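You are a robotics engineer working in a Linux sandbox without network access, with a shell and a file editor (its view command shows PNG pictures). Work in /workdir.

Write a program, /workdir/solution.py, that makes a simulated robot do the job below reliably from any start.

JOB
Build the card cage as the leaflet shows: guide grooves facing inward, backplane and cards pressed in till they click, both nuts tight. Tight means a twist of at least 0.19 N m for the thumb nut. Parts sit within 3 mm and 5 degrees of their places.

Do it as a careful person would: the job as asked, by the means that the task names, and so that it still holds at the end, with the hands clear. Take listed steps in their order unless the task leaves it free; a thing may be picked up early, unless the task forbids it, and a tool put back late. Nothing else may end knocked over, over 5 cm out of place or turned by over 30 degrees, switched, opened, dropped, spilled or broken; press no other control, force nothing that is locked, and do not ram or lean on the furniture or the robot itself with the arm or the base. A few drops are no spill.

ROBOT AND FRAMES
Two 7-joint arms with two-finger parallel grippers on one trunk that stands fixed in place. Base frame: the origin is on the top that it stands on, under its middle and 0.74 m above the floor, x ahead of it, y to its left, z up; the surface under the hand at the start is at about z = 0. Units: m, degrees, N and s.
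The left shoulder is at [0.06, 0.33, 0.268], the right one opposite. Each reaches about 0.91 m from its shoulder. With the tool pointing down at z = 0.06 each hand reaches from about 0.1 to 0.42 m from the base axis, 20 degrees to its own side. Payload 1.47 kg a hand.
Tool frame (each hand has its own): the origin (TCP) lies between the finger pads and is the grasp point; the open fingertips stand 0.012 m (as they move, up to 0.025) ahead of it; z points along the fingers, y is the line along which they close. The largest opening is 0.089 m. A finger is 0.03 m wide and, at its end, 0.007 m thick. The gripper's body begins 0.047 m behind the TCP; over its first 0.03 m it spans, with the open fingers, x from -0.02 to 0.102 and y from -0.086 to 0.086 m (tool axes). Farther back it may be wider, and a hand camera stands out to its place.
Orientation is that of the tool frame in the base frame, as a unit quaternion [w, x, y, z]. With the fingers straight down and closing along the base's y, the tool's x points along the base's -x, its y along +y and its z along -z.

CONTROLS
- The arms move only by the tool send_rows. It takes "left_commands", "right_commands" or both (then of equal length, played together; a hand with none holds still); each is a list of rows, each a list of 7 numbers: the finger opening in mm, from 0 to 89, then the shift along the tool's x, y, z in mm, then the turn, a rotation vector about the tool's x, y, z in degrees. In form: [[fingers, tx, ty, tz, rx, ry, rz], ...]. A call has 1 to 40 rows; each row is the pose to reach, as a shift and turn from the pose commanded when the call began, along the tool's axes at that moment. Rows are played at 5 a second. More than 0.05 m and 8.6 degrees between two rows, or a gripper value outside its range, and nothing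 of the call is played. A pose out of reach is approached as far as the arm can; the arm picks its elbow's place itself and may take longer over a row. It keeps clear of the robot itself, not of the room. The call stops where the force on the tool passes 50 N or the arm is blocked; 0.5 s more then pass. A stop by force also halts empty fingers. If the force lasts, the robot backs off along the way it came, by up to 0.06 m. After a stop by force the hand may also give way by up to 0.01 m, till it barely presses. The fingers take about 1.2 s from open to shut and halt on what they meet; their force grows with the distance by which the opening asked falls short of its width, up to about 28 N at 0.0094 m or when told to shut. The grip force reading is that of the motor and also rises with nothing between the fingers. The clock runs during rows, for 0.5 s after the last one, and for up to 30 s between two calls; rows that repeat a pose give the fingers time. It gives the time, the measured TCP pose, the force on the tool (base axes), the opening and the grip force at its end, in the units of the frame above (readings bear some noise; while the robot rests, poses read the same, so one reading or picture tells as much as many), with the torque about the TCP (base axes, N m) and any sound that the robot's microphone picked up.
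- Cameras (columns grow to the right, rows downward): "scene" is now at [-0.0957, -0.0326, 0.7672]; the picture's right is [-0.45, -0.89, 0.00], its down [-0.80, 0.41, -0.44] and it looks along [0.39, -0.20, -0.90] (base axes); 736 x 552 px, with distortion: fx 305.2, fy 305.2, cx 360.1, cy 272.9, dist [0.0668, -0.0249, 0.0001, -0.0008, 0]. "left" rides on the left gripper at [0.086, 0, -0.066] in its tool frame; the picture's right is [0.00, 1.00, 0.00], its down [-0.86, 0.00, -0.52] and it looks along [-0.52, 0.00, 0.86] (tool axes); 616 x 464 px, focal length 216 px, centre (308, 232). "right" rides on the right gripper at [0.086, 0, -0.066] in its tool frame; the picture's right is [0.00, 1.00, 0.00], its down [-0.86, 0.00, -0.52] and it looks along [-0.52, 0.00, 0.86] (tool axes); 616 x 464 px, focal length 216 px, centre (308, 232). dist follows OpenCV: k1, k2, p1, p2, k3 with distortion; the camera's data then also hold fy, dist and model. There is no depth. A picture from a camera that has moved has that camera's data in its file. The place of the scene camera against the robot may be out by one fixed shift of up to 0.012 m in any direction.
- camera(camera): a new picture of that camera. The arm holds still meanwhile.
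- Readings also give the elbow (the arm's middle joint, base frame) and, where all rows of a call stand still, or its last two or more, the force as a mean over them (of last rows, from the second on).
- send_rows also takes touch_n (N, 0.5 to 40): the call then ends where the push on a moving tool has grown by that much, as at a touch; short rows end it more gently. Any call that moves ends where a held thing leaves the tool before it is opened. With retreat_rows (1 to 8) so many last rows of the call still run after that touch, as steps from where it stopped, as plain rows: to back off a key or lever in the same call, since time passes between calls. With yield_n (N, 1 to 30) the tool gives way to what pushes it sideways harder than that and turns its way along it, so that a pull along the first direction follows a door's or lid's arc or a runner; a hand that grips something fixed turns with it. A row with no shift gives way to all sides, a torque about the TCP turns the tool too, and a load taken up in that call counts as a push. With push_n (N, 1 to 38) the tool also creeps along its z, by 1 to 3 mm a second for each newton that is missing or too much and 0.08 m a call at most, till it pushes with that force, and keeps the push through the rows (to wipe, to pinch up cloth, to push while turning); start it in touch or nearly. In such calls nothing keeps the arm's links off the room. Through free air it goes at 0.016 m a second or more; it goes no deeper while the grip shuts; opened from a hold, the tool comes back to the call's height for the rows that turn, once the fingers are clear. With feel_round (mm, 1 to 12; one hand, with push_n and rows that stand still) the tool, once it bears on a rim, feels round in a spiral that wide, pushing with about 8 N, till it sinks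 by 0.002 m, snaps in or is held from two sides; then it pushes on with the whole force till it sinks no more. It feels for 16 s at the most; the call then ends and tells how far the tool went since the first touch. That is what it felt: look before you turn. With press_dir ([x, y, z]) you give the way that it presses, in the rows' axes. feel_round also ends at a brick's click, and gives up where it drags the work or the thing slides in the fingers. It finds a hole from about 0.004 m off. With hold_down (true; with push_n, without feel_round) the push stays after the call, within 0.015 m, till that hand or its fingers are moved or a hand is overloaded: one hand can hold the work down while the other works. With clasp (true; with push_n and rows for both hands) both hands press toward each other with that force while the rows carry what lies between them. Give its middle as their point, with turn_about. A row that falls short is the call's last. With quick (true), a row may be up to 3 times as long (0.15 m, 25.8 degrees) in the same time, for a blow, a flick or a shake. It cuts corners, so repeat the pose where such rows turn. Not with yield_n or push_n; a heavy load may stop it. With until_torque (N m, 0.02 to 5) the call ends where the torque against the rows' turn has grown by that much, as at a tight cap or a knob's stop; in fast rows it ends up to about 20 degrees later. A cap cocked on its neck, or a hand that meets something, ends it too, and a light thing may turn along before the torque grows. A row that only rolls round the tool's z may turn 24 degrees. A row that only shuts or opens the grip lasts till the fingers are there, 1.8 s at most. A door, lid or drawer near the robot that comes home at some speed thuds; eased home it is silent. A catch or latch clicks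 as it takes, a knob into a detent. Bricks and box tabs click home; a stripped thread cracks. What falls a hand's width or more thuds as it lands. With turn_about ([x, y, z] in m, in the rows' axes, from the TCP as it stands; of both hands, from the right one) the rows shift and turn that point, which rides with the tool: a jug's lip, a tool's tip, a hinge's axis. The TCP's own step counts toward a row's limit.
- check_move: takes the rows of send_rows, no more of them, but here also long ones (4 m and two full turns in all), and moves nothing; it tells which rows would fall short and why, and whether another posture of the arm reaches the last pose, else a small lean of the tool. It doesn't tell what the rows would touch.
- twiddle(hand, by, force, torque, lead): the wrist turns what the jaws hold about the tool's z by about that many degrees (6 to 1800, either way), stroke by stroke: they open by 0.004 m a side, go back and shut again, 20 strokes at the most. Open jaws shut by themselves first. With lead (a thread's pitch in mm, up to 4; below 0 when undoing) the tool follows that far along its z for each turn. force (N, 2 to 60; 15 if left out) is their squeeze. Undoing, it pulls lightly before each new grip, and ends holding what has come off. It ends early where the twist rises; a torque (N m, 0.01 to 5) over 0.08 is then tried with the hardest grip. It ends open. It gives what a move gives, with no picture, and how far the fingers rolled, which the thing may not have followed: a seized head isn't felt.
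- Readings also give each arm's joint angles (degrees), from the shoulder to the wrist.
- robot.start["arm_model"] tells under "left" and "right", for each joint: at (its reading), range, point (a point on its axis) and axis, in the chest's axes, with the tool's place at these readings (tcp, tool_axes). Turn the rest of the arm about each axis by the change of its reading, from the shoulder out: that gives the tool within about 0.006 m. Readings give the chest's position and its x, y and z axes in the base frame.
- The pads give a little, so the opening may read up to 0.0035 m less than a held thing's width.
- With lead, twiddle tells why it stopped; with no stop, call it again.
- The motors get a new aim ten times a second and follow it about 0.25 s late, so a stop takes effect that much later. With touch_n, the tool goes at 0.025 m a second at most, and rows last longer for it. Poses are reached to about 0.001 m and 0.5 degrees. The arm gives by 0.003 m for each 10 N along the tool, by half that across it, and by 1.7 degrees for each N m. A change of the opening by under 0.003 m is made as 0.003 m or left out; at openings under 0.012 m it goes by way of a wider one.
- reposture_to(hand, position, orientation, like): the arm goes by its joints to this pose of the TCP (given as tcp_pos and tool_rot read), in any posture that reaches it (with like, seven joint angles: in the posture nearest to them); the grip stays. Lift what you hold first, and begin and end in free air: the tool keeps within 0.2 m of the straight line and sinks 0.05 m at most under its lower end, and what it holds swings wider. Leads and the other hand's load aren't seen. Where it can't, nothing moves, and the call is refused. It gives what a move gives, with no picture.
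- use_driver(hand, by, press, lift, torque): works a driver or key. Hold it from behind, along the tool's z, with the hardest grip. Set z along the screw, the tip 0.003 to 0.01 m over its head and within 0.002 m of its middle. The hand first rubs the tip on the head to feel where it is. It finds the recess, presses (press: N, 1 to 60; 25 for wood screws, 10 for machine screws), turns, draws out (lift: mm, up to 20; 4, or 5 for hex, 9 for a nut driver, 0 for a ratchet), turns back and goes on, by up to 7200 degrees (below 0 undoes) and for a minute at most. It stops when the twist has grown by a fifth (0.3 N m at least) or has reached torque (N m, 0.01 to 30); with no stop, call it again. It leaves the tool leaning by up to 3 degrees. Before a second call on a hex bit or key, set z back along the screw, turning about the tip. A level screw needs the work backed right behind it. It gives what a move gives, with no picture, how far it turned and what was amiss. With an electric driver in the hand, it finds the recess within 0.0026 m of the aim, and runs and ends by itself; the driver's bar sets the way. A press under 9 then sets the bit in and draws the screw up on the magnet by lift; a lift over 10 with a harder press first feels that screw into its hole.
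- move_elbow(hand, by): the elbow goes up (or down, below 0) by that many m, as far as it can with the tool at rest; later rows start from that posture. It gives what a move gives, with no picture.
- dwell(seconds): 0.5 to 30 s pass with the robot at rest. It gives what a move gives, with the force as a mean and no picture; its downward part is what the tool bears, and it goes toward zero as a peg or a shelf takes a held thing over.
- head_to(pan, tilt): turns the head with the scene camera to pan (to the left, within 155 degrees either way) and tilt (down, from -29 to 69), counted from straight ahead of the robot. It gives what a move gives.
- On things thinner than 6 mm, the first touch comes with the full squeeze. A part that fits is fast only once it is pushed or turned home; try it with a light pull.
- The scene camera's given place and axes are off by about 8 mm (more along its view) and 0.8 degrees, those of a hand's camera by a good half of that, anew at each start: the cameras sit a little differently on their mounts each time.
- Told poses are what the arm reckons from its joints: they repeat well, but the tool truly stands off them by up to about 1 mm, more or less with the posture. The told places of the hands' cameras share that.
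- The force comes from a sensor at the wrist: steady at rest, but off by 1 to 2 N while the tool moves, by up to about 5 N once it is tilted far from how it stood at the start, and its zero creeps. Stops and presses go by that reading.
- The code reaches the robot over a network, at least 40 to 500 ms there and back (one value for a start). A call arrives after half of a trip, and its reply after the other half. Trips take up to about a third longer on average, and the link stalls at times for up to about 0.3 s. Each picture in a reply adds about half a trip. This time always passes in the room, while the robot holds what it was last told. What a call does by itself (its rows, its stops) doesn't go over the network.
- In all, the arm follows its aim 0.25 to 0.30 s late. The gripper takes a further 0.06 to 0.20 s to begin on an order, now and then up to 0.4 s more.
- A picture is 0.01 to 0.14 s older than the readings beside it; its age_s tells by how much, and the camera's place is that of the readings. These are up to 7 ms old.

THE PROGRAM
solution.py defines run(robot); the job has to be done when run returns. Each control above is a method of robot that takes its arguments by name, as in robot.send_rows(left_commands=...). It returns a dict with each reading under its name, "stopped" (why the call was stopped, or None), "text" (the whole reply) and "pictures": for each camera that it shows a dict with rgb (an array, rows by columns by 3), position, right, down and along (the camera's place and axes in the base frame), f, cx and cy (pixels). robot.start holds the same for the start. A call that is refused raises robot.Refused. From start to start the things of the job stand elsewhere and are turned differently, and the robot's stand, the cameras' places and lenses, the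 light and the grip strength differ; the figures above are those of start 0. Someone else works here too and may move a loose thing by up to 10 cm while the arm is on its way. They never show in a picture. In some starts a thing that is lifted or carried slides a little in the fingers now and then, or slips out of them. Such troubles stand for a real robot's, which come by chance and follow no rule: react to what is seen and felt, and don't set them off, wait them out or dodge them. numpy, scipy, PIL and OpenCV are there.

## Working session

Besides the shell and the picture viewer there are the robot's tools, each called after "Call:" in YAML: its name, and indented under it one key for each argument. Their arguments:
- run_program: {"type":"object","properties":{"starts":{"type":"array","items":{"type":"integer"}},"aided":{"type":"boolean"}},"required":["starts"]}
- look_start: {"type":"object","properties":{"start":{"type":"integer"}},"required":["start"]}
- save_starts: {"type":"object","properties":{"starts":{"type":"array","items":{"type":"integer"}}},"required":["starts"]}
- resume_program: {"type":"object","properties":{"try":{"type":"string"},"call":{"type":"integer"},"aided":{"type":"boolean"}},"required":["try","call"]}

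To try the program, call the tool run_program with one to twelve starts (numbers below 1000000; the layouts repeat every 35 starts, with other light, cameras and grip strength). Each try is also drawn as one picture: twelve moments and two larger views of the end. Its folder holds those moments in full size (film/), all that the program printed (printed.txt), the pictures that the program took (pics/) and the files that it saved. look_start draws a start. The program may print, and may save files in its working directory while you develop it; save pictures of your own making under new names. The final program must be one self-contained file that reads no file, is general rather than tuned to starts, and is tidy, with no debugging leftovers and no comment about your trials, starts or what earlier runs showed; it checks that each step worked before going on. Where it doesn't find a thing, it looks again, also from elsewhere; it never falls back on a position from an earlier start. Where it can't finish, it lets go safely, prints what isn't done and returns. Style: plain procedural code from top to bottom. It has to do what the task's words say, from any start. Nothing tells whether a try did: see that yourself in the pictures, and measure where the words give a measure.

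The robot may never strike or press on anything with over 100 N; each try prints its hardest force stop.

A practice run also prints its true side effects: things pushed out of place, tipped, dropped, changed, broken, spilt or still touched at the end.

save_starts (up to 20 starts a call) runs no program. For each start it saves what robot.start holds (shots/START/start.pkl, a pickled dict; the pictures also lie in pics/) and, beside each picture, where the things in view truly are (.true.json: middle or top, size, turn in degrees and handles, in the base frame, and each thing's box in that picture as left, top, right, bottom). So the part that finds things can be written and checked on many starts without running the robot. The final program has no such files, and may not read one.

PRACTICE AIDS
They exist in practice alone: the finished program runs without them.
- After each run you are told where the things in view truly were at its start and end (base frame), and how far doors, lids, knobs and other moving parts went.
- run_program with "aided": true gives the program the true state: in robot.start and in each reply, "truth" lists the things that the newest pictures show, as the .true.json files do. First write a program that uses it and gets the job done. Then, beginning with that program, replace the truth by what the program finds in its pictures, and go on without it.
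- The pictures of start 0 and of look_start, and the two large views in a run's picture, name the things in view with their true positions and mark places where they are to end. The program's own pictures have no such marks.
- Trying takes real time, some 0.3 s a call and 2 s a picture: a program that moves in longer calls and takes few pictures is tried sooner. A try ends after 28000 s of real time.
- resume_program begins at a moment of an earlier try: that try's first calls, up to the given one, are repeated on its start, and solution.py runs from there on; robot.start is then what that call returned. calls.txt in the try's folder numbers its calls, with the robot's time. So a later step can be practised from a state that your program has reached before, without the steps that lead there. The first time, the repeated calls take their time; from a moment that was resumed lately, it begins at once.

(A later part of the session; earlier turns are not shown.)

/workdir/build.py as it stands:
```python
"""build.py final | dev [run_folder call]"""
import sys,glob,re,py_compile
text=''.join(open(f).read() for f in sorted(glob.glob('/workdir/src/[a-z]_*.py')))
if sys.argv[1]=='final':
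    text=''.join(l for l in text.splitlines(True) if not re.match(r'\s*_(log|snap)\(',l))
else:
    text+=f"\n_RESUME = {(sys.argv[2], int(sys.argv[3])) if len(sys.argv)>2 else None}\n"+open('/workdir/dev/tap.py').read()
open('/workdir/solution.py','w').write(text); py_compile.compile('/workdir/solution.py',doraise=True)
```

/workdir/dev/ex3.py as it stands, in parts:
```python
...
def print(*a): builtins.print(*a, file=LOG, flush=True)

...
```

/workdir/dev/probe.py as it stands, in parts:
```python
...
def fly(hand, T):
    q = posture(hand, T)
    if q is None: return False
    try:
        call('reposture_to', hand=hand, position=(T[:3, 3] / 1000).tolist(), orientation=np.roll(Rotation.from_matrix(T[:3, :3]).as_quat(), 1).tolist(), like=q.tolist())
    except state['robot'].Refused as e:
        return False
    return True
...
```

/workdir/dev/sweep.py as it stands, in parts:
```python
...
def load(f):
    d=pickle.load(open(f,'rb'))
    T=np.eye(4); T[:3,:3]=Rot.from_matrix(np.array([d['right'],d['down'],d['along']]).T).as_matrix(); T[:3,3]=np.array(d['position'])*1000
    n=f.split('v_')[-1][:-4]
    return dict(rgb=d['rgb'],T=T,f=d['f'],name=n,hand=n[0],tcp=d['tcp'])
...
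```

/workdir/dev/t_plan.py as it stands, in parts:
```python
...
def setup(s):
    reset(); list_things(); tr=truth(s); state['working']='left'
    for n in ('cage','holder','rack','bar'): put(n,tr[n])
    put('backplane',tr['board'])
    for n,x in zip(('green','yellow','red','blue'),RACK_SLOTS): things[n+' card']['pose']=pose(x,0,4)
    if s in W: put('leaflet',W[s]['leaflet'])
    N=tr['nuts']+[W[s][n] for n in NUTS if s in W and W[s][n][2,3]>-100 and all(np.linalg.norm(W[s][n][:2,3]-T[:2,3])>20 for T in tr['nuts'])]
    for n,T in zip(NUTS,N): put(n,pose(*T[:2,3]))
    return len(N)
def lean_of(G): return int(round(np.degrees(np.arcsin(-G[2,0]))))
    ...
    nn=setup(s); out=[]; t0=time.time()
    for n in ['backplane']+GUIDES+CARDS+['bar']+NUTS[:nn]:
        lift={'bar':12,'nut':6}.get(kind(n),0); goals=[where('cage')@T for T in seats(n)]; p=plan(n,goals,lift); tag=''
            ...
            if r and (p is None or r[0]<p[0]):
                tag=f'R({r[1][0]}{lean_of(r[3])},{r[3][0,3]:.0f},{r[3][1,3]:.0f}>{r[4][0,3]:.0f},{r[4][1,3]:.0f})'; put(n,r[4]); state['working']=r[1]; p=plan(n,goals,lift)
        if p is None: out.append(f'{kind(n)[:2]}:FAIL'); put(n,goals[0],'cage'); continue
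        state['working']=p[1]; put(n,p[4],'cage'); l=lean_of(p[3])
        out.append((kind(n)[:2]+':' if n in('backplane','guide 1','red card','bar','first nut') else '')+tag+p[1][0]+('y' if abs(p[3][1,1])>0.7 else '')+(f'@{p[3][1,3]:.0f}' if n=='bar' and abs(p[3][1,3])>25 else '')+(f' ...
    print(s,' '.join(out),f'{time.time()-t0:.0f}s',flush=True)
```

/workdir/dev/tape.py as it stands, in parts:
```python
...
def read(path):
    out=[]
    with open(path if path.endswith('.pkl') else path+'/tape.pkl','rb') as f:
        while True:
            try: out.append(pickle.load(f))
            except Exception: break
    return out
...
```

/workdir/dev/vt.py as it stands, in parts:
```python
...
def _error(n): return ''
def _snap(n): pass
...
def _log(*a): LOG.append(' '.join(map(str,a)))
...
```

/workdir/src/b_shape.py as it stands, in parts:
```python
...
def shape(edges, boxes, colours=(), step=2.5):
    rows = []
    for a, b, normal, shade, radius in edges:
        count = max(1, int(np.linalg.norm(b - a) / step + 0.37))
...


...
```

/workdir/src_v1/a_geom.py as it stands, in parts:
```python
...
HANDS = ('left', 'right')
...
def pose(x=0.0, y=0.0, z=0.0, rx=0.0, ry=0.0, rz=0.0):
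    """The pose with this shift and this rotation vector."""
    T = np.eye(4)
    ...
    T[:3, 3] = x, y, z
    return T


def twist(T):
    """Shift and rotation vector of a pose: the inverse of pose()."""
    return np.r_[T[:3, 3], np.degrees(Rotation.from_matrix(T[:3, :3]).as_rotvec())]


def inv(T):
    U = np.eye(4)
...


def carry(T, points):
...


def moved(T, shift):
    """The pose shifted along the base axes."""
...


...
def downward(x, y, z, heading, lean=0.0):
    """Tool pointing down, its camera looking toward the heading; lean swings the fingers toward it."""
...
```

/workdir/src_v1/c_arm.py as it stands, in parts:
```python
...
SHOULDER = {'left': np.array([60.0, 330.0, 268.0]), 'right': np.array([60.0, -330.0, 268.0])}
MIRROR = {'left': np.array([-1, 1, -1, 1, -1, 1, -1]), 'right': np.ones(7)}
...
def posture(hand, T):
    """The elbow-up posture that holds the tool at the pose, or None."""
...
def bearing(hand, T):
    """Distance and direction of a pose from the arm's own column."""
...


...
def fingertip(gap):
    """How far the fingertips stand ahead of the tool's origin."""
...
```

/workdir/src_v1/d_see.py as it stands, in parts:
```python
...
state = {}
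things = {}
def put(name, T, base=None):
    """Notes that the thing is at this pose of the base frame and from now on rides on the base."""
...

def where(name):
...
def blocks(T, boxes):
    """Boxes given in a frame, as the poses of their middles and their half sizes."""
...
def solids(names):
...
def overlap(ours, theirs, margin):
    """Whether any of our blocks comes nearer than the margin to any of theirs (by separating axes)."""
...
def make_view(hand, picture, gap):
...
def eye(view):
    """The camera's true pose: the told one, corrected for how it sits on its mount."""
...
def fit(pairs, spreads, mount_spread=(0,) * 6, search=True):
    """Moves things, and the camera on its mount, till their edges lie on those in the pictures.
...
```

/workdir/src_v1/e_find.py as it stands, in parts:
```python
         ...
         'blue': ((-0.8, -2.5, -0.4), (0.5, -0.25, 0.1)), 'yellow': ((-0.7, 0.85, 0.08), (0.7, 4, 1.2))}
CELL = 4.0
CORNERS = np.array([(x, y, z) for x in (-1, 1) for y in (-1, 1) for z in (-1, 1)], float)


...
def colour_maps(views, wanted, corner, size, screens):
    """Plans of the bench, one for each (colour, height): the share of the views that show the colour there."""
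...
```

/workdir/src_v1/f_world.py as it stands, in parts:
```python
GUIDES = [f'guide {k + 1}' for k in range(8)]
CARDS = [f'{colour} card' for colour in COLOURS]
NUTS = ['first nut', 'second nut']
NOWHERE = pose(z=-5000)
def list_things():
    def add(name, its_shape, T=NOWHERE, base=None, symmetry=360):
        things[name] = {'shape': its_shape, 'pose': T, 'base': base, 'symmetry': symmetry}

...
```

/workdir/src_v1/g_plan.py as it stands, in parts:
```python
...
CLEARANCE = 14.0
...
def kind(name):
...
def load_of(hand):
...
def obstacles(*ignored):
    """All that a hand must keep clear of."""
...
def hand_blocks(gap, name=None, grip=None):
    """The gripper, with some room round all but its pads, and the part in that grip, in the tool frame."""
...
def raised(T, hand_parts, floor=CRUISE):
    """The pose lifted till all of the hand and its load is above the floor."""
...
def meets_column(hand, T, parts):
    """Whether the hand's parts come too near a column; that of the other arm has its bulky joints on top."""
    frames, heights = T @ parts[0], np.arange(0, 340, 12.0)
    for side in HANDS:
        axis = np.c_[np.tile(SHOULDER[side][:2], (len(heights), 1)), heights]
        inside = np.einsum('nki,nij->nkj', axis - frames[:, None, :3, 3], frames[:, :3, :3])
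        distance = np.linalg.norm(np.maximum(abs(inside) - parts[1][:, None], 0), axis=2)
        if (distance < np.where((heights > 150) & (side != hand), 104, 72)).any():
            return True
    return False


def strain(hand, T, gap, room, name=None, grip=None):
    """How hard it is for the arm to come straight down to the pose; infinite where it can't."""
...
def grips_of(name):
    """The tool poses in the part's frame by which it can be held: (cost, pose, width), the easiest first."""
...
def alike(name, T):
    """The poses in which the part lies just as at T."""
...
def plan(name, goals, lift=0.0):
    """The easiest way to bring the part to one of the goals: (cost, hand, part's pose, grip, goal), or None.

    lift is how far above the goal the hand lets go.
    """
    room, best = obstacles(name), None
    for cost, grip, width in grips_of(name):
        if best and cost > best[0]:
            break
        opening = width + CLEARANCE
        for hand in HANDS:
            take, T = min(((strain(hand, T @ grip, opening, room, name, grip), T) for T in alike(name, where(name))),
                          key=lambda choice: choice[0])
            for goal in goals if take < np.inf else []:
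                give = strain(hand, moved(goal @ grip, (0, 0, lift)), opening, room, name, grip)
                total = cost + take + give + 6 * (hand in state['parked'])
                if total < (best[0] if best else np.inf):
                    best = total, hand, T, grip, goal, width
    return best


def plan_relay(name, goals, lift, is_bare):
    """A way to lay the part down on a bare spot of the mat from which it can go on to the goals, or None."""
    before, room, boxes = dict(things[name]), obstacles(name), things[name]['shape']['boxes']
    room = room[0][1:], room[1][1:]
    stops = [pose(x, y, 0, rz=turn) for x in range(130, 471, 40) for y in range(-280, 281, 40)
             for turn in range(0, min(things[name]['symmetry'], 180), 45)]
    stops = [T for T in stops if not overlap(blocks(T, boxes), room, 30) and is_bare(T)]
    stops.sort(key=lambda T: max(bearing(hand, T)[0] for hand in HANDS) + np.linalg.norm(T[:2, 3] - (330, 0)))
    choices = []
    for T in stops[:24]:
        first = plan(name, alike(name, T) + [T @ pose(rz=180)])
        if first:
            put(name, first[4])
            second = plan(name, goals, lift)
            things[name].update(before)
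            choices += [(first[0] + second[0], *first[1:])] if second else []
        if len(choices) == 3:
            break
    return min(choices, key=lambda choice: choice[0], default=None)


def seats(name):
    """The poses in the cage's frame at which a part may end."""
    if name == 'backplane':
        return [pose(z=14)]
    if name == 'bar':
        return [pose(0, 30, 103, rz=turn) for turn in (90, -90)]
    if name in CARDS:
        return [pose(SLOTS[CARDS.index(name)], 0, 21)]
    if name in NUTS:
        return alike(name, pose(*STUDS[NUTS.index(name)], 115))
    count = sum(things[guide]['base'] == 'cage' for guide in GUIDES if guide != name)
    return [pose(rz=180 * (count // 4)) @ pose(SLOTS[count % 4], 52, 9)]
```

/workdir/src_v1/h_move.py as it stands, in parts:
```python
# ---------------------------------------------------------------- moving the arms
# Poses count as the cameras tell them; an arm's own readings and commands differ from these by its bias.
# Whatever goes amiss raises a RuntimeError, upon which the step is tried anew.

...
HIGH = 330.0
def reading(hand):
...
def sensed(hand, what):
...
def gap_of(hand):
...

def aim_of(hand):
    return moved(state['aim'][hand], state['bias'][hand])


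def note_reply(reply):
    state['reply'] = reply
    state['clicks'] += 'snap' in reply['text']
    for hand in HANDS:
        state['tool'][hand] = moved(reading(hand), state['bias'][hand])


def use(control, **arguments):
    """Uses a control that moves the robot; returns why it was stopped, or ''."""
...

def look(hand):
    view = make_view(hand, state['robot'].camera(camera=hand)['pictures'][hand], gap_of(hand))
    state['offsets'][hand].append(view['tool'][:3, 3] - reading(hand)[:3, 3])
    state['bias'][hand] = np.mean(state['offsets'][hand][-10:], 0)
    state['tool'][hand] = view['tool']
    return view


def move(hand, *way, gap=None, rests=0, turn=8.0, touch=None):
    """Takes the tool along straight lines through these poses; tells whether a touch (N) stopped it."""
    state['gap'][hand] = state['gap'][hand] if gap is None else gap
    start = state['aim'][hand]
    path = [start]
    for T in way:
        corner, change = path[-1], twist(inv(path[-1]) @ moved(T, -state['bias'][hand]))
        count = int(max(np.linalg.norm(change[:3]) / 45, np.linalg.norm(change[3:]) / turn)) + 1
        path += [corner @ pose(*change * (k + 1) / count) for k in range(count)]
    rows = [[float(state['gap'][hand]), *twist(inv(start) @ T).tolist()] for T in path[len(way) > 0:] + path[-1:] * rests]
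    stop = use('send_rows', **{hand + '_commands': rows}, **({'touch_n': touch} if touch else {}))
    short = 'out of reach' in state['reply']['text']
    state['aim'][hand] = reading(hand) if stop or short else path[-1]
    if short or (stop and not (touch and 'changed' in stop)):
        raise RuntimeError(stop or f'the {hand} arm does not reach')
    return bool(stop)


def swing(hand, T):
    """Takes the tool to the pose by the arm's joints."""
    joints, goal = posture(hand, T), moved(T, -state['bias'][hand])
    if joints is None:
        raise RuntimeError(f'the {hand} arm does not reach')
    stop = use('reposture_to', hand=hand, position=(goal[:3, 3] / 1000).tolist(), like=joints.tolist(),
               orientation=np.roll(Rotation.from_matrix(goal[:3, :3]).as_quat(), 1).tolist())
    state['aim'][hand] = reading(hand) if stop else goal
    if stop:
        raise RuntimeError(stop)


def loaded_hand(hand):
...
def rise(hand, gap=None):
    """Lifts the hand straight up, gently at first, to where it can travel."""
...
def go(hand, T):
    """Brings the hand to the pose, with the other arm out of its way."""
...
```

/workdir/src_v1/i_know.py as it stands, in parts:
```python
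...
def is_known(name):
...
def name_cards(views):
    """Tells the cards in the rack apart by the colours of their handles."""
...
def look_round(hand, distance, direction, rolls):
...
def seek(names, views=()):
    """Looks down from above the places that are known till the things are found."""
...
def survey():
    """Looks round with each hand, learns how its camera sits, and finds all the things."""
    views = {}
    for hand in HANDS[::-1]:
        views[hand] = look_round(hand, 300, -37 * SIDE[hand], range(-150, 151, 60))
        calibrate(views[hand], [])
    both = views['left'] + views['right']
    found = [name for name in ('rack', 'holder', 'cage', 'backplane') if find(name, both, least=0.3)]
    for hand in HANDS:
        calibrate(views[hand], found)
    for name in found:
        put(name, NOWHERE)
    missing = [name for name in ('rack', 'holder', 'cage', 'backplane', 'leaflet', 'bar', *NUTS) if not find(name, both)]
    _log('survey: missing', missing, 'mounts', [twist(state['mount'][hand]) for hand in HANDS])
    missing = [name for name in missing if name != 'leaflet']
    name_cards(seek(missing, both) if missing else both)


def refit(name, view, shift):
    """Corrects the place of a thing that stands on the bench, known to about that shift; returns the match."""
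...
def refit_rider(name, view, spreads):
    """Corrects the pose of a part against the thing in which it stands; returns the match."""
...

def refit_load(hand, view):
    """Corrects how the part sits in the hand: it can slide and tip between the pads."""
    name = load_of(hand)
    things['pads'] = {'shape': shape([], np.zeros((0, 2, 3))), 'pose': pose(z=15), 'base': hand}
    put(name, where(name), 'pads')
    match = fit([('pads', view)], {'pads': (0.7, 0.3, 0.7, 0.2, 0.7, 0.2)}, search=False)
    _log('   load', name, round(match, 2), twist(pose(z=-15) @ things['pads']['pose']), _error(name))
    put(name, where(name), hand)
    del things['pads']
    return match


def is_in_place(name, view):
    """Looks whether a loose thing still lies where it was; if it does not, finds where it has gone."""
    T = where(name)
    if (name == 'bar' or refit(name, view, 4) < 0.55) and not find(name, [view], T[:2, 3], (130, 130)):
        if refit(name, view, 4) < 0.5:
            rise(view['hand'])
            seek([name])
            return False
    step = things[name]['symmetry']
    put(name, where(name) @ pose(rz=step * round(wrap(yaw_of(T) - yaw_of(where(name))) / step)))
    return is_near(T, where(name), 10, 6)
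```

```bash
cd /workdir && grep -E '^(OK|NO)' runs/014_start9/log.txt | grep -v home | cut -c1-200; python3 - <<'E'
import pickle,re
P=pickle.load(open('runs/014_start9/probe.pkl','rb'))
for t,p,r in P:
    m=re.search(r'fall short: row ([\d, ]+) \(row (\d+): ([^;]*)',r)
    if m:
        rows=[int(x) for x in m.group(1).split(',')]; print(t,'first bearing',-55-(rows[0]-1),'n',len(rows),m.group(3)[:45])
    else: print(t,r[:60])
E
```

```text
NO (107.5, -77.4) reposture_to was refused: it found no way there; nothing moved
OK (107.5, -75.0) [ 74.   22.    1.1  97.   -0.5  60.9 108. ]
OK (107.5, -72.0) [ 71.2  21.9   1.   97.1  -0.5  60.9 107.9]
NO (-107.5, -77.4) reposture_to was refused: it found no way there; nothing moved
OK (-107.5, -75.0) [  73.4   22.3    1.8   96.5   -0.7   61.4 -107. ]
OK (-107.5, -72.0) [  69.4   22.2    3.2   96.8   -1.5   61.2 -106.6]
NO (0.0, -77.4) reposture_to was refused: it found no way there; nothing moved
OK (0.0, -75.0) [73.4 21.8  1.7 97.3 -0.7 60.7  0.5]
OK (0.0, -72.0) [70.7 22.2  1.7 96.8 -0.8 61.   0.7]
(0, 260, 28) every row is in reach
(0, 260, 175) every row is in reach
(0, 260, 330) every row is in reach
(0, 330, 28) first bearing -83 n 12 the arm would meet the robot's body
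(0, 330, 175) first bearing -92 n 3 the arm would meet the robot's body
(0, 330, 330) every row is in reach
(0, 400, 28) first bearing -94 n 1 the arm would meet the robot's body
(0, 400, 175) every row is in reach
(0, 400, 330) every row is in reach
(0, 480, 28) every row is in reach
(0, 480, 175) first bearing -89 n 6 the arm would meet the other arm
(0, 480, 330) first bearing -84 n 11 the arm would meet the other arm
(0, 570, 28) first bearing -82 n 13 the arm would meet the robot's body
(0, 570, 175) first bearing -76 n 19 the arm would meet the other arm
(0, 570, 330) first bearing -74 n 21 the arm would meet the other arm
(0, 650, 28) first bearing -76 n 19 the arm would meet the other arm
(0, 650, 175) first bearing -74 n 21 the arm would meet the other arm
(0, 650, 330) first bearing -56 n 34 the arm is stretched
(-100, 260, 28) first bearing -92 n 3 the arm would meet the robot's body
(-100, 260, 175) every row is in reach
(-100, 260, 330) every row is in reach
(-100, 330, 28) first bearing -79 n 16 the arm would meet the robot's body
(-100, 330, 175) first bearing -86 n 9 the arm would meet the robot's body
(-100, 330, 330) every row is in reach
(-100, 400, 28) first bearing -92 n 3 the arm would meet the robot's body
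(-100, 400, 175) every row is in reach
(-100, 400, 330) every row is in reach
(-100, 480, 28) every row is in reach
(-100, 480, 175) every row is in reach
(-100, 480, 330) every row is in reach
(-100, 570, 28) first bearing -82 n 13 the arm would meet the robot's body
(-100, 570, 175) first bearing -77 n 18 the arm would meet the other arm
(-100, 570, 330) first bearing -75 n 20 the arm would meet the other arm
(-100, 650, 28) first bearing -75 n 20 the arm would meet the other arm
(-100, 650, 175) first bearing -70 n 25 the arm would meet the other arm
(-100, 650, 330) first bearing -55 n 39 the arm is stretched
(100, 260, 28) first bearing -93 n 2 the arm would meet the robot's body
(100, 260, 175) every row is in reach
(100, 260, 330) every row is in reach
(100, 330, 28) first bearing -89 n 6 the arm would meet the robot's body
(100, 330, 175) every row is in reach
(100, 330, 330) every row is in reach
(100, 400, 28) first bearing -91 n 4 the arm would meet the robot's body
(100, 400, 175) every row is in reach
(100, 400, 330) every row is in reach
(100, 480, 28) every row is in reach
(100, 480, 175) every row is in reach
(100, 480, 330) every row is in reach
(100, 570, 28) first bearing -84 n 11 the arm would meet the other arm
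(100, 570, 175) first bearing -77 n 18 the arm would meet the other arm
(100, 570, 330) first bearing -77 n 18 the arm would meet the other arm
(100, 650, 28) first bearing -76 n 19 the arm would meet the other arm
(100, 650, 175) first bearing -74 n 21 the arm would meet the other arm
(100, 650, 330) first bearing -57 n 29 the arm is stretched
```

```bash
cd /workdir
python3 - <<'E'
def sub(p,a,b):
    s=open(p).read(); assert s.count(a)==1,(p,a,s.count(a)); open(p,'w').write(s.replace(a,b))
h='src/h_move.py'
sub(h,"# Poses count as the cameras tell them; an arm's own readings and commands differ from these by its bias.\n","")
sub(h,"    return moved(state['aim'][hand], state['bias'][hand])","    return state['aim'][hand]")
sub(h,"        state['tool'][hand] = moved(reading(hand), state['bias'][hand])","        state['tool'][hand] = reading(hand)")
sub(h,"""def look(hand):
    view = make_view(hand, state['robot'].camera(camera=hand)['pictures'][hand], gap_of(hand))
    state['offsets'][hand].append(view['tool'][:3, 3] - reading(hand)[:3, 3])
    state['bias'][hand] = np.mean(state['offsets'][hand][-10:], 0)
    state['tool'][hand] = view['tool']
""",'''def look(hand):
    """A picture from the hand's camera, whose told place is freed of its mean offset from the arm's readings."""
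    view = make_view(hand, state['robot'].camera(camera=hand)['pictures'][hand], gap_of(hand))
    state['offsets'][hand].append(reading(hand)[:3, 3] - view['tool'][:3, 3])
    for key in ('camera', 'tool'):
        view[key] = moved(view[key], np.mean(state['offsets'][hand][-12:], 0))
    state['tool'][hand] = view['tool']
''')
sub(h,"twist(inv(path[-1]) @ moved(T, -state['bias'][hand]))","twist(inv(path[-1]) @ T)")
sub(h,"""    joints, goal = posture(hand, T), moved(T, -state['bias'][hand])
""","""    joints = posture(hand, T)
""")
sub(h,"position=(goal[:3, 3] / 1000)","position=(T[:3, 3] / 1000)")
sub(h,"from_matrix(goal[:3, :3])","from_matrix(T[:3, :3])")
sub(h,"reading(hand) if stop else goal","reading(hand) if stop else T")
g='src/g_plan.py'
sub(g,"""    frames, heights = T @ parts[0], np.arange(0, 340, 12.0)
    for side in HANDS:
""","""    frames, heights, wrist = T @ parts[0], np.arange(0, 340, 12.0), carry(T, (0, 0, -200))
    for side in HANDS:
        if side != hand and np.linalg.norm(wrist[:2] - SHOULDER[side][:2]) < 192:
            return True
""")
sub(g,"(side != hand), 104, 72)","(side != hand), 118, 72)")
sub(g,"""    for cost, grip, width in grips_of(name):
        if best""","""    for number, (cost, grip, width) in enumerate(grips_of(name)):
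        if best""")
sub(g,"""total = cost + take + give + 6 * (hand in state['parked'])""","""total = cost + take + give + 6 * (hand in state['parked']) + 12 * things[name]['tried'].count((hand, number))""")
sub(g,"best = total, hand, T, grip, goal, width","best = total, hand, T, grip, goal, width, number")
sub('src/f_world.py',"'symmetry': symmetry}","'symmetry': symmetry, 'tried': []}")
sub('dev/t_plan.py',"state['working']='left'","state['parked']={'right'}")
sub('dev/t_plan.py',"state['working']=r[1]; ","state['parked']=set(HANDS)-{r[1]}; ")
sub('dev/t_plan.py',"state['working']=p[1]; ","state['parked']=set(HANDS)-{p[1]}; ")
E
(python3 dev/t_plan.py $(seq 0 17) > /tmp/p1.txt & python3 dev/t_plan.py $(seq 18 34) > /tmp/p2.txt; wait); cat /tmp/p1.txt /tmp/p2.txt
```

```text
0 ba:l gu:l l l l r r r r+10[35] ca:r r r r ba:r nu:r+10[28] r 2s
1 ba:l gu:l l l l l l l l ca:l l l l ba:l nu:l-55[77] 5s
2 ba:r+10[51] gu:ry+20[49] r+20[36] r+20[37] r-55[108] r r r r ca:r r r r ba:r@-40[37] nu:r r 2s
3 ba:l gu:l l l l l l l l ca:r r r r ba:r+10 nu:r 1s
4 ba:l+10[32] gu:l l l l l l l l ca:l l l l ba:l@-40 nu:l-10 1s
5 ba:l gu:l[32] l+10 l+10 l l l l l ca:l l l l ba:l nu:l 1s
6 ba:l gu:r r r r r r r r ca:r r r r ba:r nu:r 1s
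7 ba:l gu:l l l l l l l l ca:l l l l ba:r nu:r 1s
8 ba:l gu:l r r r r r r r ca:r r r r ba:r nu:r-20[44] r 1s
9 ba:l gu:l l l l l l l l ca:l l l l ba:l@-41+10[33] nu:l 1s
10 ba:l+10[47] gu:l l l l l l l l ca:r r r r ba:r+30[44] nu:r 1s
11 ba:r gu:r r r l ly l l l ca:r r r r ba:r+30[45] nu:r 1s
12 ba:l gu:l l l l l l l l ca:r r r r ba:r nu:r+20[33] 1s
13 ba:l+20[36] gu:l l l l[25] l l l l ca:l l l l ba:l nu:l l[28] 2s
14 ba:l+10 gu:l-10[25] l l l l l l l+10[32] ca:l l l l ba:l nu:l l 2s
15 ba:l+20[39] gu:l l l l l+10[27] l l l ca:l l l l ba:l@-85+20[67] nu:l+20 l+10 3s
16 ba:l gu:l l l ly+10[29] l l l r ca:r r r r ba:r nu:r 1s
17 ba:l gu:l[30] l l l l l l l ca:r r r r ba:l+20[41] nu:l+10[27] l 1s
18 ba:l-10[25] gu:l l l l l l l l ca:l l l l ba:l@-40[26] nu:l 1s
19 ba:r gu:r[31] l l l r r r r+10 ca:r r r r ba:r nu:r+10[34] 1s
20 ba:l gu:l l l l l l l l ca:l l r r ba:r-10 nu:r+10 1s
21 ba:l+10[25] gu:l l l l l l l l ca:l l l l ba:l nu:l-10 1s
22 ba:l+10[46] gu:l l l l l l l l ca:l l l l ba:l nu:l 1s
23 ba:l-10[29] gu:l l l l l l l l ca:r r r r ba:l@40[29] nu:r r+20[34] 1s
24 ba:l gu:l l l l l l l l ca:l l l l ba:l nu:l 1s
25 ba:l+20[34] gu:l l l l l l l l ca:r r r r ba:r+10 nu:r 1s
26 ba:l gu:ly+10[33] l l l r r r r ca:r r r r ba:r nu:r[26] 1s
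27 ba:l gu:l l l l l l l l ca:l l l l ba:l+20[34] nu:l 1s
28 ba:l+10[31] gu:l l l l l+10[25] l l l ca:l l l l ba:l nu:l 1s
29 ba:l+10 gu:l l l l l l l l ca:l l l l ba:R(r0,-0,-82>210,0)l nu:l 2s
30 ba:l+10[34] gu:r r r r r r r r ca:r r r r ba:r nu:r r 1s
31 ba:r+10[32] gu:r r r r r r r r ca:r r r r ba:r nu:r r-20[42] 1s
32 ba:l gu:l l l l l l l l ca:l l l l ba:l nu:l 1s
33 ba:l gu:l l l l l l l l ca:l l l l ba:l@-40 nu:l+10 1s
34 ba:l gu:l l l l l l l r+10[32] ca:r r r r ba:r nu:r 1s
```

```bash
cd /workdir && python3 - <<'E'
def sub(p,a,b):
    s=open(p).read(); assert s.count(a)==1,(p,a,s.count(a)); open(p,'w').write(s.replace(a,b))
g='src/g_plan.py'
sub(g,'''    """The easiest way to bring the part to one of the goals: (cost, hand, part's pose, grip, goal), or None.

    lift is how far above the goal the hand lets go.
    """
    room, best = obstacles(name), None
''','''    """The easiest way to bring the part to one of the goals; its cost is infinite if there is none.

    lift is how far above the goal the hand lets go. A grip that was tried before counts as harder.
    """
    room, best = obstacles(name), {'cost': np.inf}
''')
sub(g,"        if best and cost > best[0]:","        if cost > best['cost']:")
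sub(g,"""                if total < (best[0] if best else np.inf):
                    best = total, hand, T, grip, goal, width, number
""","""                if total < best['cost']:
                    best = dict(cost=total, hand=hand, start=T, goal=goal, grip=grip, width=width, number=number)
""")
s=open(g).read(); a=s.index('def plan_relay'); b=s.index('def seats')
s=s[:a]+'''def is_bare(T, boxes):
    """Whether the first look round showed nothing but mat under and about the boxes at this pose."""
    xs, ys, _ = np.linspace(boxes[:, 0].min(0) - 15, boxes[:, 1].max(0) + 15, 11).T
    i, j = np.rint((carry(T, [(x, y, 0) for x in xs for y in ys])[:, :2] - MAP_CORNER) / CELL).astype(int).T
    return state['mat'][j, i].min() > 0.45


def plan_relay(name, goals, lift):
    """A way to lay the part down on a bare spot of the mat from which it can go on to the goals."""
    before, boxes = dict(things[name]), things[name]['shape']['boxes']
    room = solids(other for other in things if other != name)
    stops = [pose(x, y, 0, rz=turn) for x in range(130, 471, 30) for y in range(-420, 421, 30)
             for turn in range(0, min(things[name]['symmetry'], 180), 45)]
    stops = [T for T in stops if is_bare(T, boxes) and not overlap(blocks(T, boxes), room, 22)]
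    stops.sort(key=lambda T: max(bearing(hand, T)[0] for hand in HANDS) + np.linalg.norm(T[:2, 3] - (330, 0)))
    choices = []
    for T in stops[:30]:
        first = plan(name, alike(name, T) + [T @ pose(rz=180)])
        if first['cost'] < np.inf:
            put(name, first['goal'])
            choices.append({**first, 'cost': first['cost'] + plan(name, goals, lift)['cost'] + 30, 'relay': True})
            things[name].update(before)
        if sum(choice['cost'] < np.inf for choice in choices) == 3:
            break
    return min(choices + [{'cost': np.inf}], key=lambda choice: choice['cost'])


'''+s[b:]
open(g,'w').write(s)
sub('src/e_find.py',"CELL = 4.0\n","CELL = 4.0\nMAP_CORNER, MAP_SIZE = np.array([-100, -700]), (200, 350)\n")
k='src/i_know.py'
sub(k,"""    name_cards(seek(missing, both) if missing else both)
""","""    both = seek(missing, both) if missing else both
    name_cards(both)
    state['mat'] = colour_maps(both, [('mat', 1)], MAP_CORNER, MAP_SIZE, solids(things))[0]
""")
s=open(k).read(); a=s.index('def refit_load'); b=s.index('def is_in_place')
s=s[:a]+'''def refit_load(hand, view):
    """Corrects how the part sits in the hand: it can slide and tip between the pads."""
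    name, results = load_of(hand), []
    start = where(name)
    for slide in (0.7, 4, 9):
        things['pads'] = {'shape': shape([], np.zeros((0, 2, 3))), 'pose': pose(z=15), 'base': hand}
        put(name, start, 'pads')
        if slide > 1:
            fit([('pads', view)], {'pads': (0.6 * slide, 0.3, slide, 0.2, slide, 0.2)})
        results.append((fit([('pads', view)], {'pads': (0.7, 0.3, 0.7, 0.2, 0.7, 0.2)}, search=False), where(name)))
        _log('   load', name, round(results[-1][0], 2), twist(pose(z=-15) @ things['pads']['pose']), _error(name))
        if results[-1][0] > 0.75:
            break
    match, T = max(results, key=lambda result: result[0] + 0.04 * (result is results[0]))
    put(name, T, hand)
    del things['pads']
    return match


'''+s[b:]
open(k,'w').write(s)
E
cat > src/j_work.py <<'E'


# ---------------------------------------------------------------- the steps of the job
# For each kind of part: its height; how far above its seat it meets the cage; below which height it is caught
# and may be pushed on; how far above the seat it is let down to; and below which height it counts as in.

FITS = {'backplane': (15, 14.5, 10, -1, 4), 'guide': (88, 19.5, 20, -2, 2.5), 'card': (97, 67, 63.5, -1, 4),
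        'bar': (12, 25, 21.5, 13.5, 17.5), 'nut': (14, 13, 0, 3, 10)}
NUDGES = ((0, 0), (0, 0), (0, 1), (0, -1), (1, 0), (-1, 0), (1.3, 1.3), (-1.3, -1.3), (1.3, -1.3), (-1.3, 1.3))


def has_hold(hand):
    return -3.5 < gap_of(hand) - state['way']['width'] < 2.5


def check_hold(hand):
    if not has_hold(hand):
        raise RuntimeError(f'the {hand} hand has no proper hold')


def tool_for(hand, T):
    """The pose of the tool that brings its load to this pose."""
    return T @ inv(things[load_of(hand)]['pose'])


def choose_way(name):
    """Plans how to bring the part to its seat: directly or, if it lies badly, to a better spot first."""
    goals, lift = [where('cage') @ T for T in seats(name)], max(FITS[kind(name)][3], 0)
    way = plan(name, goals, lift)
    if way['cost'] > 80 and not things[name]['base']:
        way = min(way, plan_relay(name, goals, lift), key=lambda choice: choice['cost'])
    if way['cost'] == np.inf:
        raise RuntimeError(f'no hand can bring the {name} to its seat')
    _log('PLAN', name, way['hand'], round(way['cost']), twist(way['grip']), bearing(way['hand'], way['start']), bearing(way['hand'], way['goal']), way.get('relay', ''))
    state['way'] = {**way, 'seat': inv(where('cage')) @ way['goal']}
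    put(name, way['start'], things[name]['base'])
    return way['hand'], way['grip'], way['width']


def fetch(name):
    """Comes down on the part from above, grips it and lifts it."""
    base = things[name]['base']
    for _ in range(4):
        hand, grip, width = choose_way(name)
        go(hand, raised(where(name) @ grip, hand_blocks(width + CLEARANCE)))
        if base or is_in_place(name, look(hand)):
            break
    things[name]['tried'].append((hand, state['way']['number']))
    hover = FITS[kind(name)][0] + 12 - carry(grip, [(x, 0, fingertip(width)) for x in (-15, 15)])[:, 2].min()
    move(hand, raised(where(name) @ grip, hand_blocks(width + CLEARANCE)), gap=width + CLEARANCE)
    if move(hand, moved(where(name) @ grip, (0, 0, hover)), rests=1):
        raise RuntimeError(f'the fingers met something at the {name}')
    view = look(hand)
    if refit(base or name, view, 3) < 0.5 or (base and refit_rider(name, view, (0.5, 0.5, 0.3, 0.3, 0.3, 0.5)) < 0.4):
        raise RuntimeError(f'the {name} is not where it was')
    T = where(name) @ grip
    if move(hand, moved(T, (0, 0, hover - 4)), T, rests=1, touch=5):
        if where(hand)[2, 3] > T[2, 3] + 2:
            raise RuntimeError(f'the fingers met something at the {name}')
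        move(hand, moved(aim_of(hand), (0, 0, 1.2)))
    x, _, z, _, tip, _ = twist(inv(where(hand)) @ T)
    move(hand, gap=0)
    check_hold(hand)
    things[name].update(base=hand, pose=pose(x, 0, z, 0, tip, 0) @ inv(grip), origin=(base, things[name]['pose']))
    rise(hand)
    check_hold(hand)


def let_go(hand, base, T):
    """Opens the fingers and draws them up from the part, which then stands at this pose on the base."""
    move(hand, gap=state['way']['width'] + CLEARANCE)
    things[load_of(hand)].update(base=base, pose=T)
    move(hand, moved(aim_of(hand), (0, 0, 6)), moved(aim_of(hand), (0, 0, 34)), rests=1)


def set_down(hand, base, T):
    """Lowers the load to this pose on the base, outside the cage."""
    go(hand, raised(tool_for(hand, where(base) @ T), loaded_hand(hand)))
    check_hold(hand)
    refit_load(hand, look(hand))
    goal = tool_for(hand, where(base) @ T)
    move(hand, raised(goal, loaded_hand(hand), 100 if base else 30))
    move(hand, moved(goal, (0, 0, -1)), touch=8)
    let_go(hand, base, T)
    rise(hand)


def way_in(name, height):
    """The poses, counted from its seat, through which a part goes in; a card goes one corner first."""
    if kind(name) != 'card':
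        return [pose(z=height + 5)]
    corner = pose(0, 50, 9)
    steps = ((-1.6, 4, 4), (-1.6, -4, 4), (0.9, -4, 4), (0.9, -5, 2), (0.9, -6, 0), (0, -10, 0))
    return [pose(0, y, height + z) @ corner @ pose(rx=-tilt) @ inv(corner) for y, z, tilt in steps]


def let_in(hand, name, seat):
    """Lines the part up over its seat and lets it down, trying a little to the sides where it catches."""
    _, entry, caught, depth, inside = FITS[kind(name)]
    for nudge in NUDGES:
        move(hand, tool_for(hand, where('cage') @ seat @ pose(z=entry + 11)), rests=2)
        view = look(hand)
        if refit('cage', view, 1.5) < 0.5:
            raise RuntimeError('the cage is not where it was')
        check_hold(hand)
        refit_load(hand, view)
        state['tare'] = sensed(hand, 'wrist_force')
        goal = where('cage') @ seat @ pose(*nudge)
        move(hand, *[tool_for(hand, goal @ T) for T in way_in(name, entry) + [pose(z=depth)]], touch=3.5)
        for push in (6, 9):
            height = (inv(goal) @ where(name))[2, 3]
            if inside < height < caught:
                _log('   push on', name, twist(inv(goal) @ where(name)))
                move(hand, moved(aim_of(hand), (0, 0, depth - height)), touch=push)
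        _log('   let in', name, nudge, twist(inv(goal) @ where(name)))
        if (inv(goal) @ where(name))[2, 3] < inside:
            return
        move(hand, moved(aim_of(hand), (0, 0, 4)))
    raise RuntimeError(f'the {name} does not go in')


def press(hand, name):
    """Pushes the part down ever harder, giving way sideways, till it clicks."""
    start = aim_of(hand)
    for push in (10, 18, 24, 29, 34, 38, 42):
        if state['clicks'] == 0:
            x, y, z = sensed(hand, 'wrist_force') - state['tare']
            move(hand, moved(aim_of(hand), (0.15 * x, 0.15 * y, (z - push) / 2.7)), rests=2)
            _log('   press', push, twist(inv(where('cage') @ state['way']['seat']) @ where(name)))
    move(hand, moved(start, where(hand)[:3, 3] - start[:3, 3]))
    if state['clicks'] == 0:
        raise RuntimeError(f'the {name} does not click')


def place(hand, name):
    """Carries the load to the cage and puts it into its seat."""
    seat = state['way']['seat']
    for _ in range(4):
        go(hand, raised(tool_for(hand, where('cage') @ seat), loaded_hand(hand)))
        check_hold(hand)
        view = look(hand)
        if is_in_place('cage', view):
            break
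    refit_load(hand, view)
    move(hand, raised(tool_for(hand, where('cage') @ seat), loaded_hand(hand)))
    state['clicks'] = 0
    let_in(hand, name, seat)
    if kind(name) in ('backplane', 'card'):
        press(hand, name)
    let_go(hand, 'cage', seat @ pose(z=6.5 * (name in NUTS)))
    view = look(hand)
    refit('cage', view, 1.5)
    seated = things[name]['pose']
    match = refit_rider(name, view, (1, 1, 1, 0.7, 0.7, 0.7))
    things[name]['pose'] = seated
    rise(hand)


def plan_twist(name):
    """The hand and pose from which the nut can be turned through a whole stroke."""
    room, (x, y, z) = obstacles(name), where(name)[:3, 3]
    choices = []
    for hand in HANDS:
        for roll in range(-160, 11, 10):
            T = downward(x, y, z + 3 + fingertip(25), bearing(hand, where(name))[1] + 180 - roll)
            cost = max(strain(hand, T @ pose(rz=turn), 39, room) for turn in range(0, 151, 30))
            choices.append((cost + 10 * (hand in state['parked']), hand, T))
    return min(choices, key=lambda choice: choice[0])


def tighten(name):
    """Turns the nut down till the twist rises."""
    cost, hand, T = plan_twist(name)
    _log('TWIST', name, hand, cost, bearing(hand, T))
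    if cost == np.inf:
        raise RuntimeError(f'no hand can turn the {name}')
    grip = inv(where(name)) @ T
    go(hand, raised(T, hand_blocks(39)))
    move(hand, moved(T, (0, 0, 30)), gap=39, rests=2)
    if refit('cage', look(hand), 3) < 0.5:
        raise RuntimeError('the cage is not where it was')
    T = where(name) @ grip
    if move(hand, moved(T, (0, 0, 24)), T, touch=5):
        raise RuntimeError(f'the fingers met something at the {name}')
    for _ in range(4):
        start = sensed(hand, 'joint angles')[6]
        stop = use('twiddle', hand=hand, by=1800, lead=1.0, torque=0.28)
        state['aim'][hand] = reading(hand)
        things[name]['pose'][2, 3] += (where(hand) @ inv(grip))[2, 3] - where(name)[2, 3]
        _log('   nut height', things[name]['pose'][2, 3])
        if stop:
            break
        back = (start - sensed(hand, 'joint angles')[6]) * MIRROR[hand][6]
        move(hand, aim_of(hand) @ pose(rz=back / 2), aim_of(hand) @ pose(rz=back), gap=39, turn=20)
        move(hand, where(name) @ grip)
    move(hand, gap=39)
    rise(hand)
    view = look(hand)
    refit('cage', view, 3)
    refit_rider(name, view, (0.3, 0.3, 2.5, 0, 0, 0))
    if 'torque' not in stop:
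        raise RuntimeError(f'the {name} does not get tight')


def recover(name, failures):
    """Frees the working hand after a step has gone amiss, and finds out where the part and the cage are."""
    hand = next(hand for hand in HANDS if hand not in state['parked'])
    move(hand, rests=4)
    if load_of(hand) and not has_hold(hand):
        _log('LOST', name, twist(where(name)), _error(name))
        look(hand)
        put(name, NOWHERE)
    if not load_of(hand):
        move(hand, gap=min(max(gap_of(hand) + 8, 26), 89))
    rise(hand)
    distance, direction = bearing(hand, aim_of(hand))
    look_round(hand, np.clip(distance, 260, 480), direction, [0])
    if not is_known(name):
        look_round(hand, np.clip(distance, 260, 480), direction, [120, -120])
        raise ValueError('lost')
    if load_of(hand) and failures % 2 == 0:
        set_down(hand, *things[name]['origin'])


def install(name):
    """Does the step of the leaflet for this part, anew where it goes amiss; tells whether it got done."""
    for failures in range(6):
        try:
            if failures:
                recover(name, failures)
            while things[name]['base'] != 'cage':
                if things[name]['base'] not in HANDS:
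                    fetch(name)
                if 'relay' in state['way']:
                    set_down(things[name]['base'], None, state['way']['goal'])
                else:
                    place(things[name]['base'], name)
            if name in NUTS:
                tighten(name)
            return True
        except RuntimeError as trouble:
            print(f'{name}: {trouble}')
            _log('TROUBLE', name, trouble)
    return False


def begin(robot):
    list_things()
    state.update(robot=robot, clicks=0, parked=set(), tool={}, offsets={hand: [] for hand in HANDS},
                 mount={hand: np.eye(4) for hand in HANDS})
    note_reply(robot.start)
    state.update(aim={hand: reading(hand) for hand in HANDS}, gap={hand: 89 for hand in HANDS})
    for hand in HANDS:
        move(hand, moved(aim_of(hand), (0, 0, max(HIGH - aim_of(hand)[2, 3], 0))))
    survey()


def run(robot):
    begin(robot)
    for name in ['backplane', *GUIDES, *CARDS, 'bar', *NUTS]:
        if things[name]['base'] == 'cage':
            continue
        _snap(name)
        if not install(name):
            print('not done from', name)
            return
    print('done')
E
sed -i "s/aim_of(hand)/state['aim'][hand]/g" /dev/null
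python3 - <<'E'
def sub(p,a,b):
    s=open(p).read(); assert s.count(a)==1,(p,a,s.count(a)); open(p,'w').write(s.replace(a,b))
s=open('/workdir/dev/t_plan.py').read(); a=s.index("    for n in ['backplane']+GUIDES"); b=s.index("        out.append((kind(n)[:2]+':'")
s=s[:a]+'''    state['mat']=np.ones((350,200))
    for n in ['backplane']+GUIDES+CARDS+['bar']+NUTS[:nn]:
        tag=''
        try:
            choose_way(n); w=state['way']
            if 'relay' in w:
                tag=f"R({w['hand'][0]}>{w['goal'][0,3]:.0f},{w['goal'][1,3]:.0f})"; put(n,w['goal']); state['parked']=set(HANDS)-{w['hand']}; choose_way(n); w=state['way']
        except RuntimeError: out.append(f'{kind(n)[:2]}:FAIL'); put(n,where('cage')@seats(n)[0],'cage'); continue
        p=(w['cost'],w['hand'],w['start'],w['grip'],w['goal']); state['parked']=set(HANDS)-{p[1]}; put(n,p[4],'cage'); l=lean_of(p[3])
        if n in NUTS: tag+=f'T{plan_twist(n)[0]:.0f}'
'''+s[b:]
open('/workdir/dev/t_plan.py','w').write(s)
E
python3 dev/t_plan.py 1 2 29 15 && python3 build.py dev
```

```text
1 ba:l gu:l l l l l l l l ca:l l l l ba:l nu:T14l-55[77] 1s
2 ba:r+10[51] gu:ry+20[49] r+20[36] r+20[37] r-55[108] r r r r ca:r r r r ba:r@-40[37] nu:T11r T14r 3s
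29 ba:l+10 gu:l l l l l l l l ca:l l l l ba:r@-82[77] nu:T3l 2s
15 ba:l+20[39] gu:l l l l l+10[27] l l l ca:l l l l ba:l@-85+20[67] nu:T3l+20 T9l+10 3ssed: couldn't edit /dev/null: not a regular file
```

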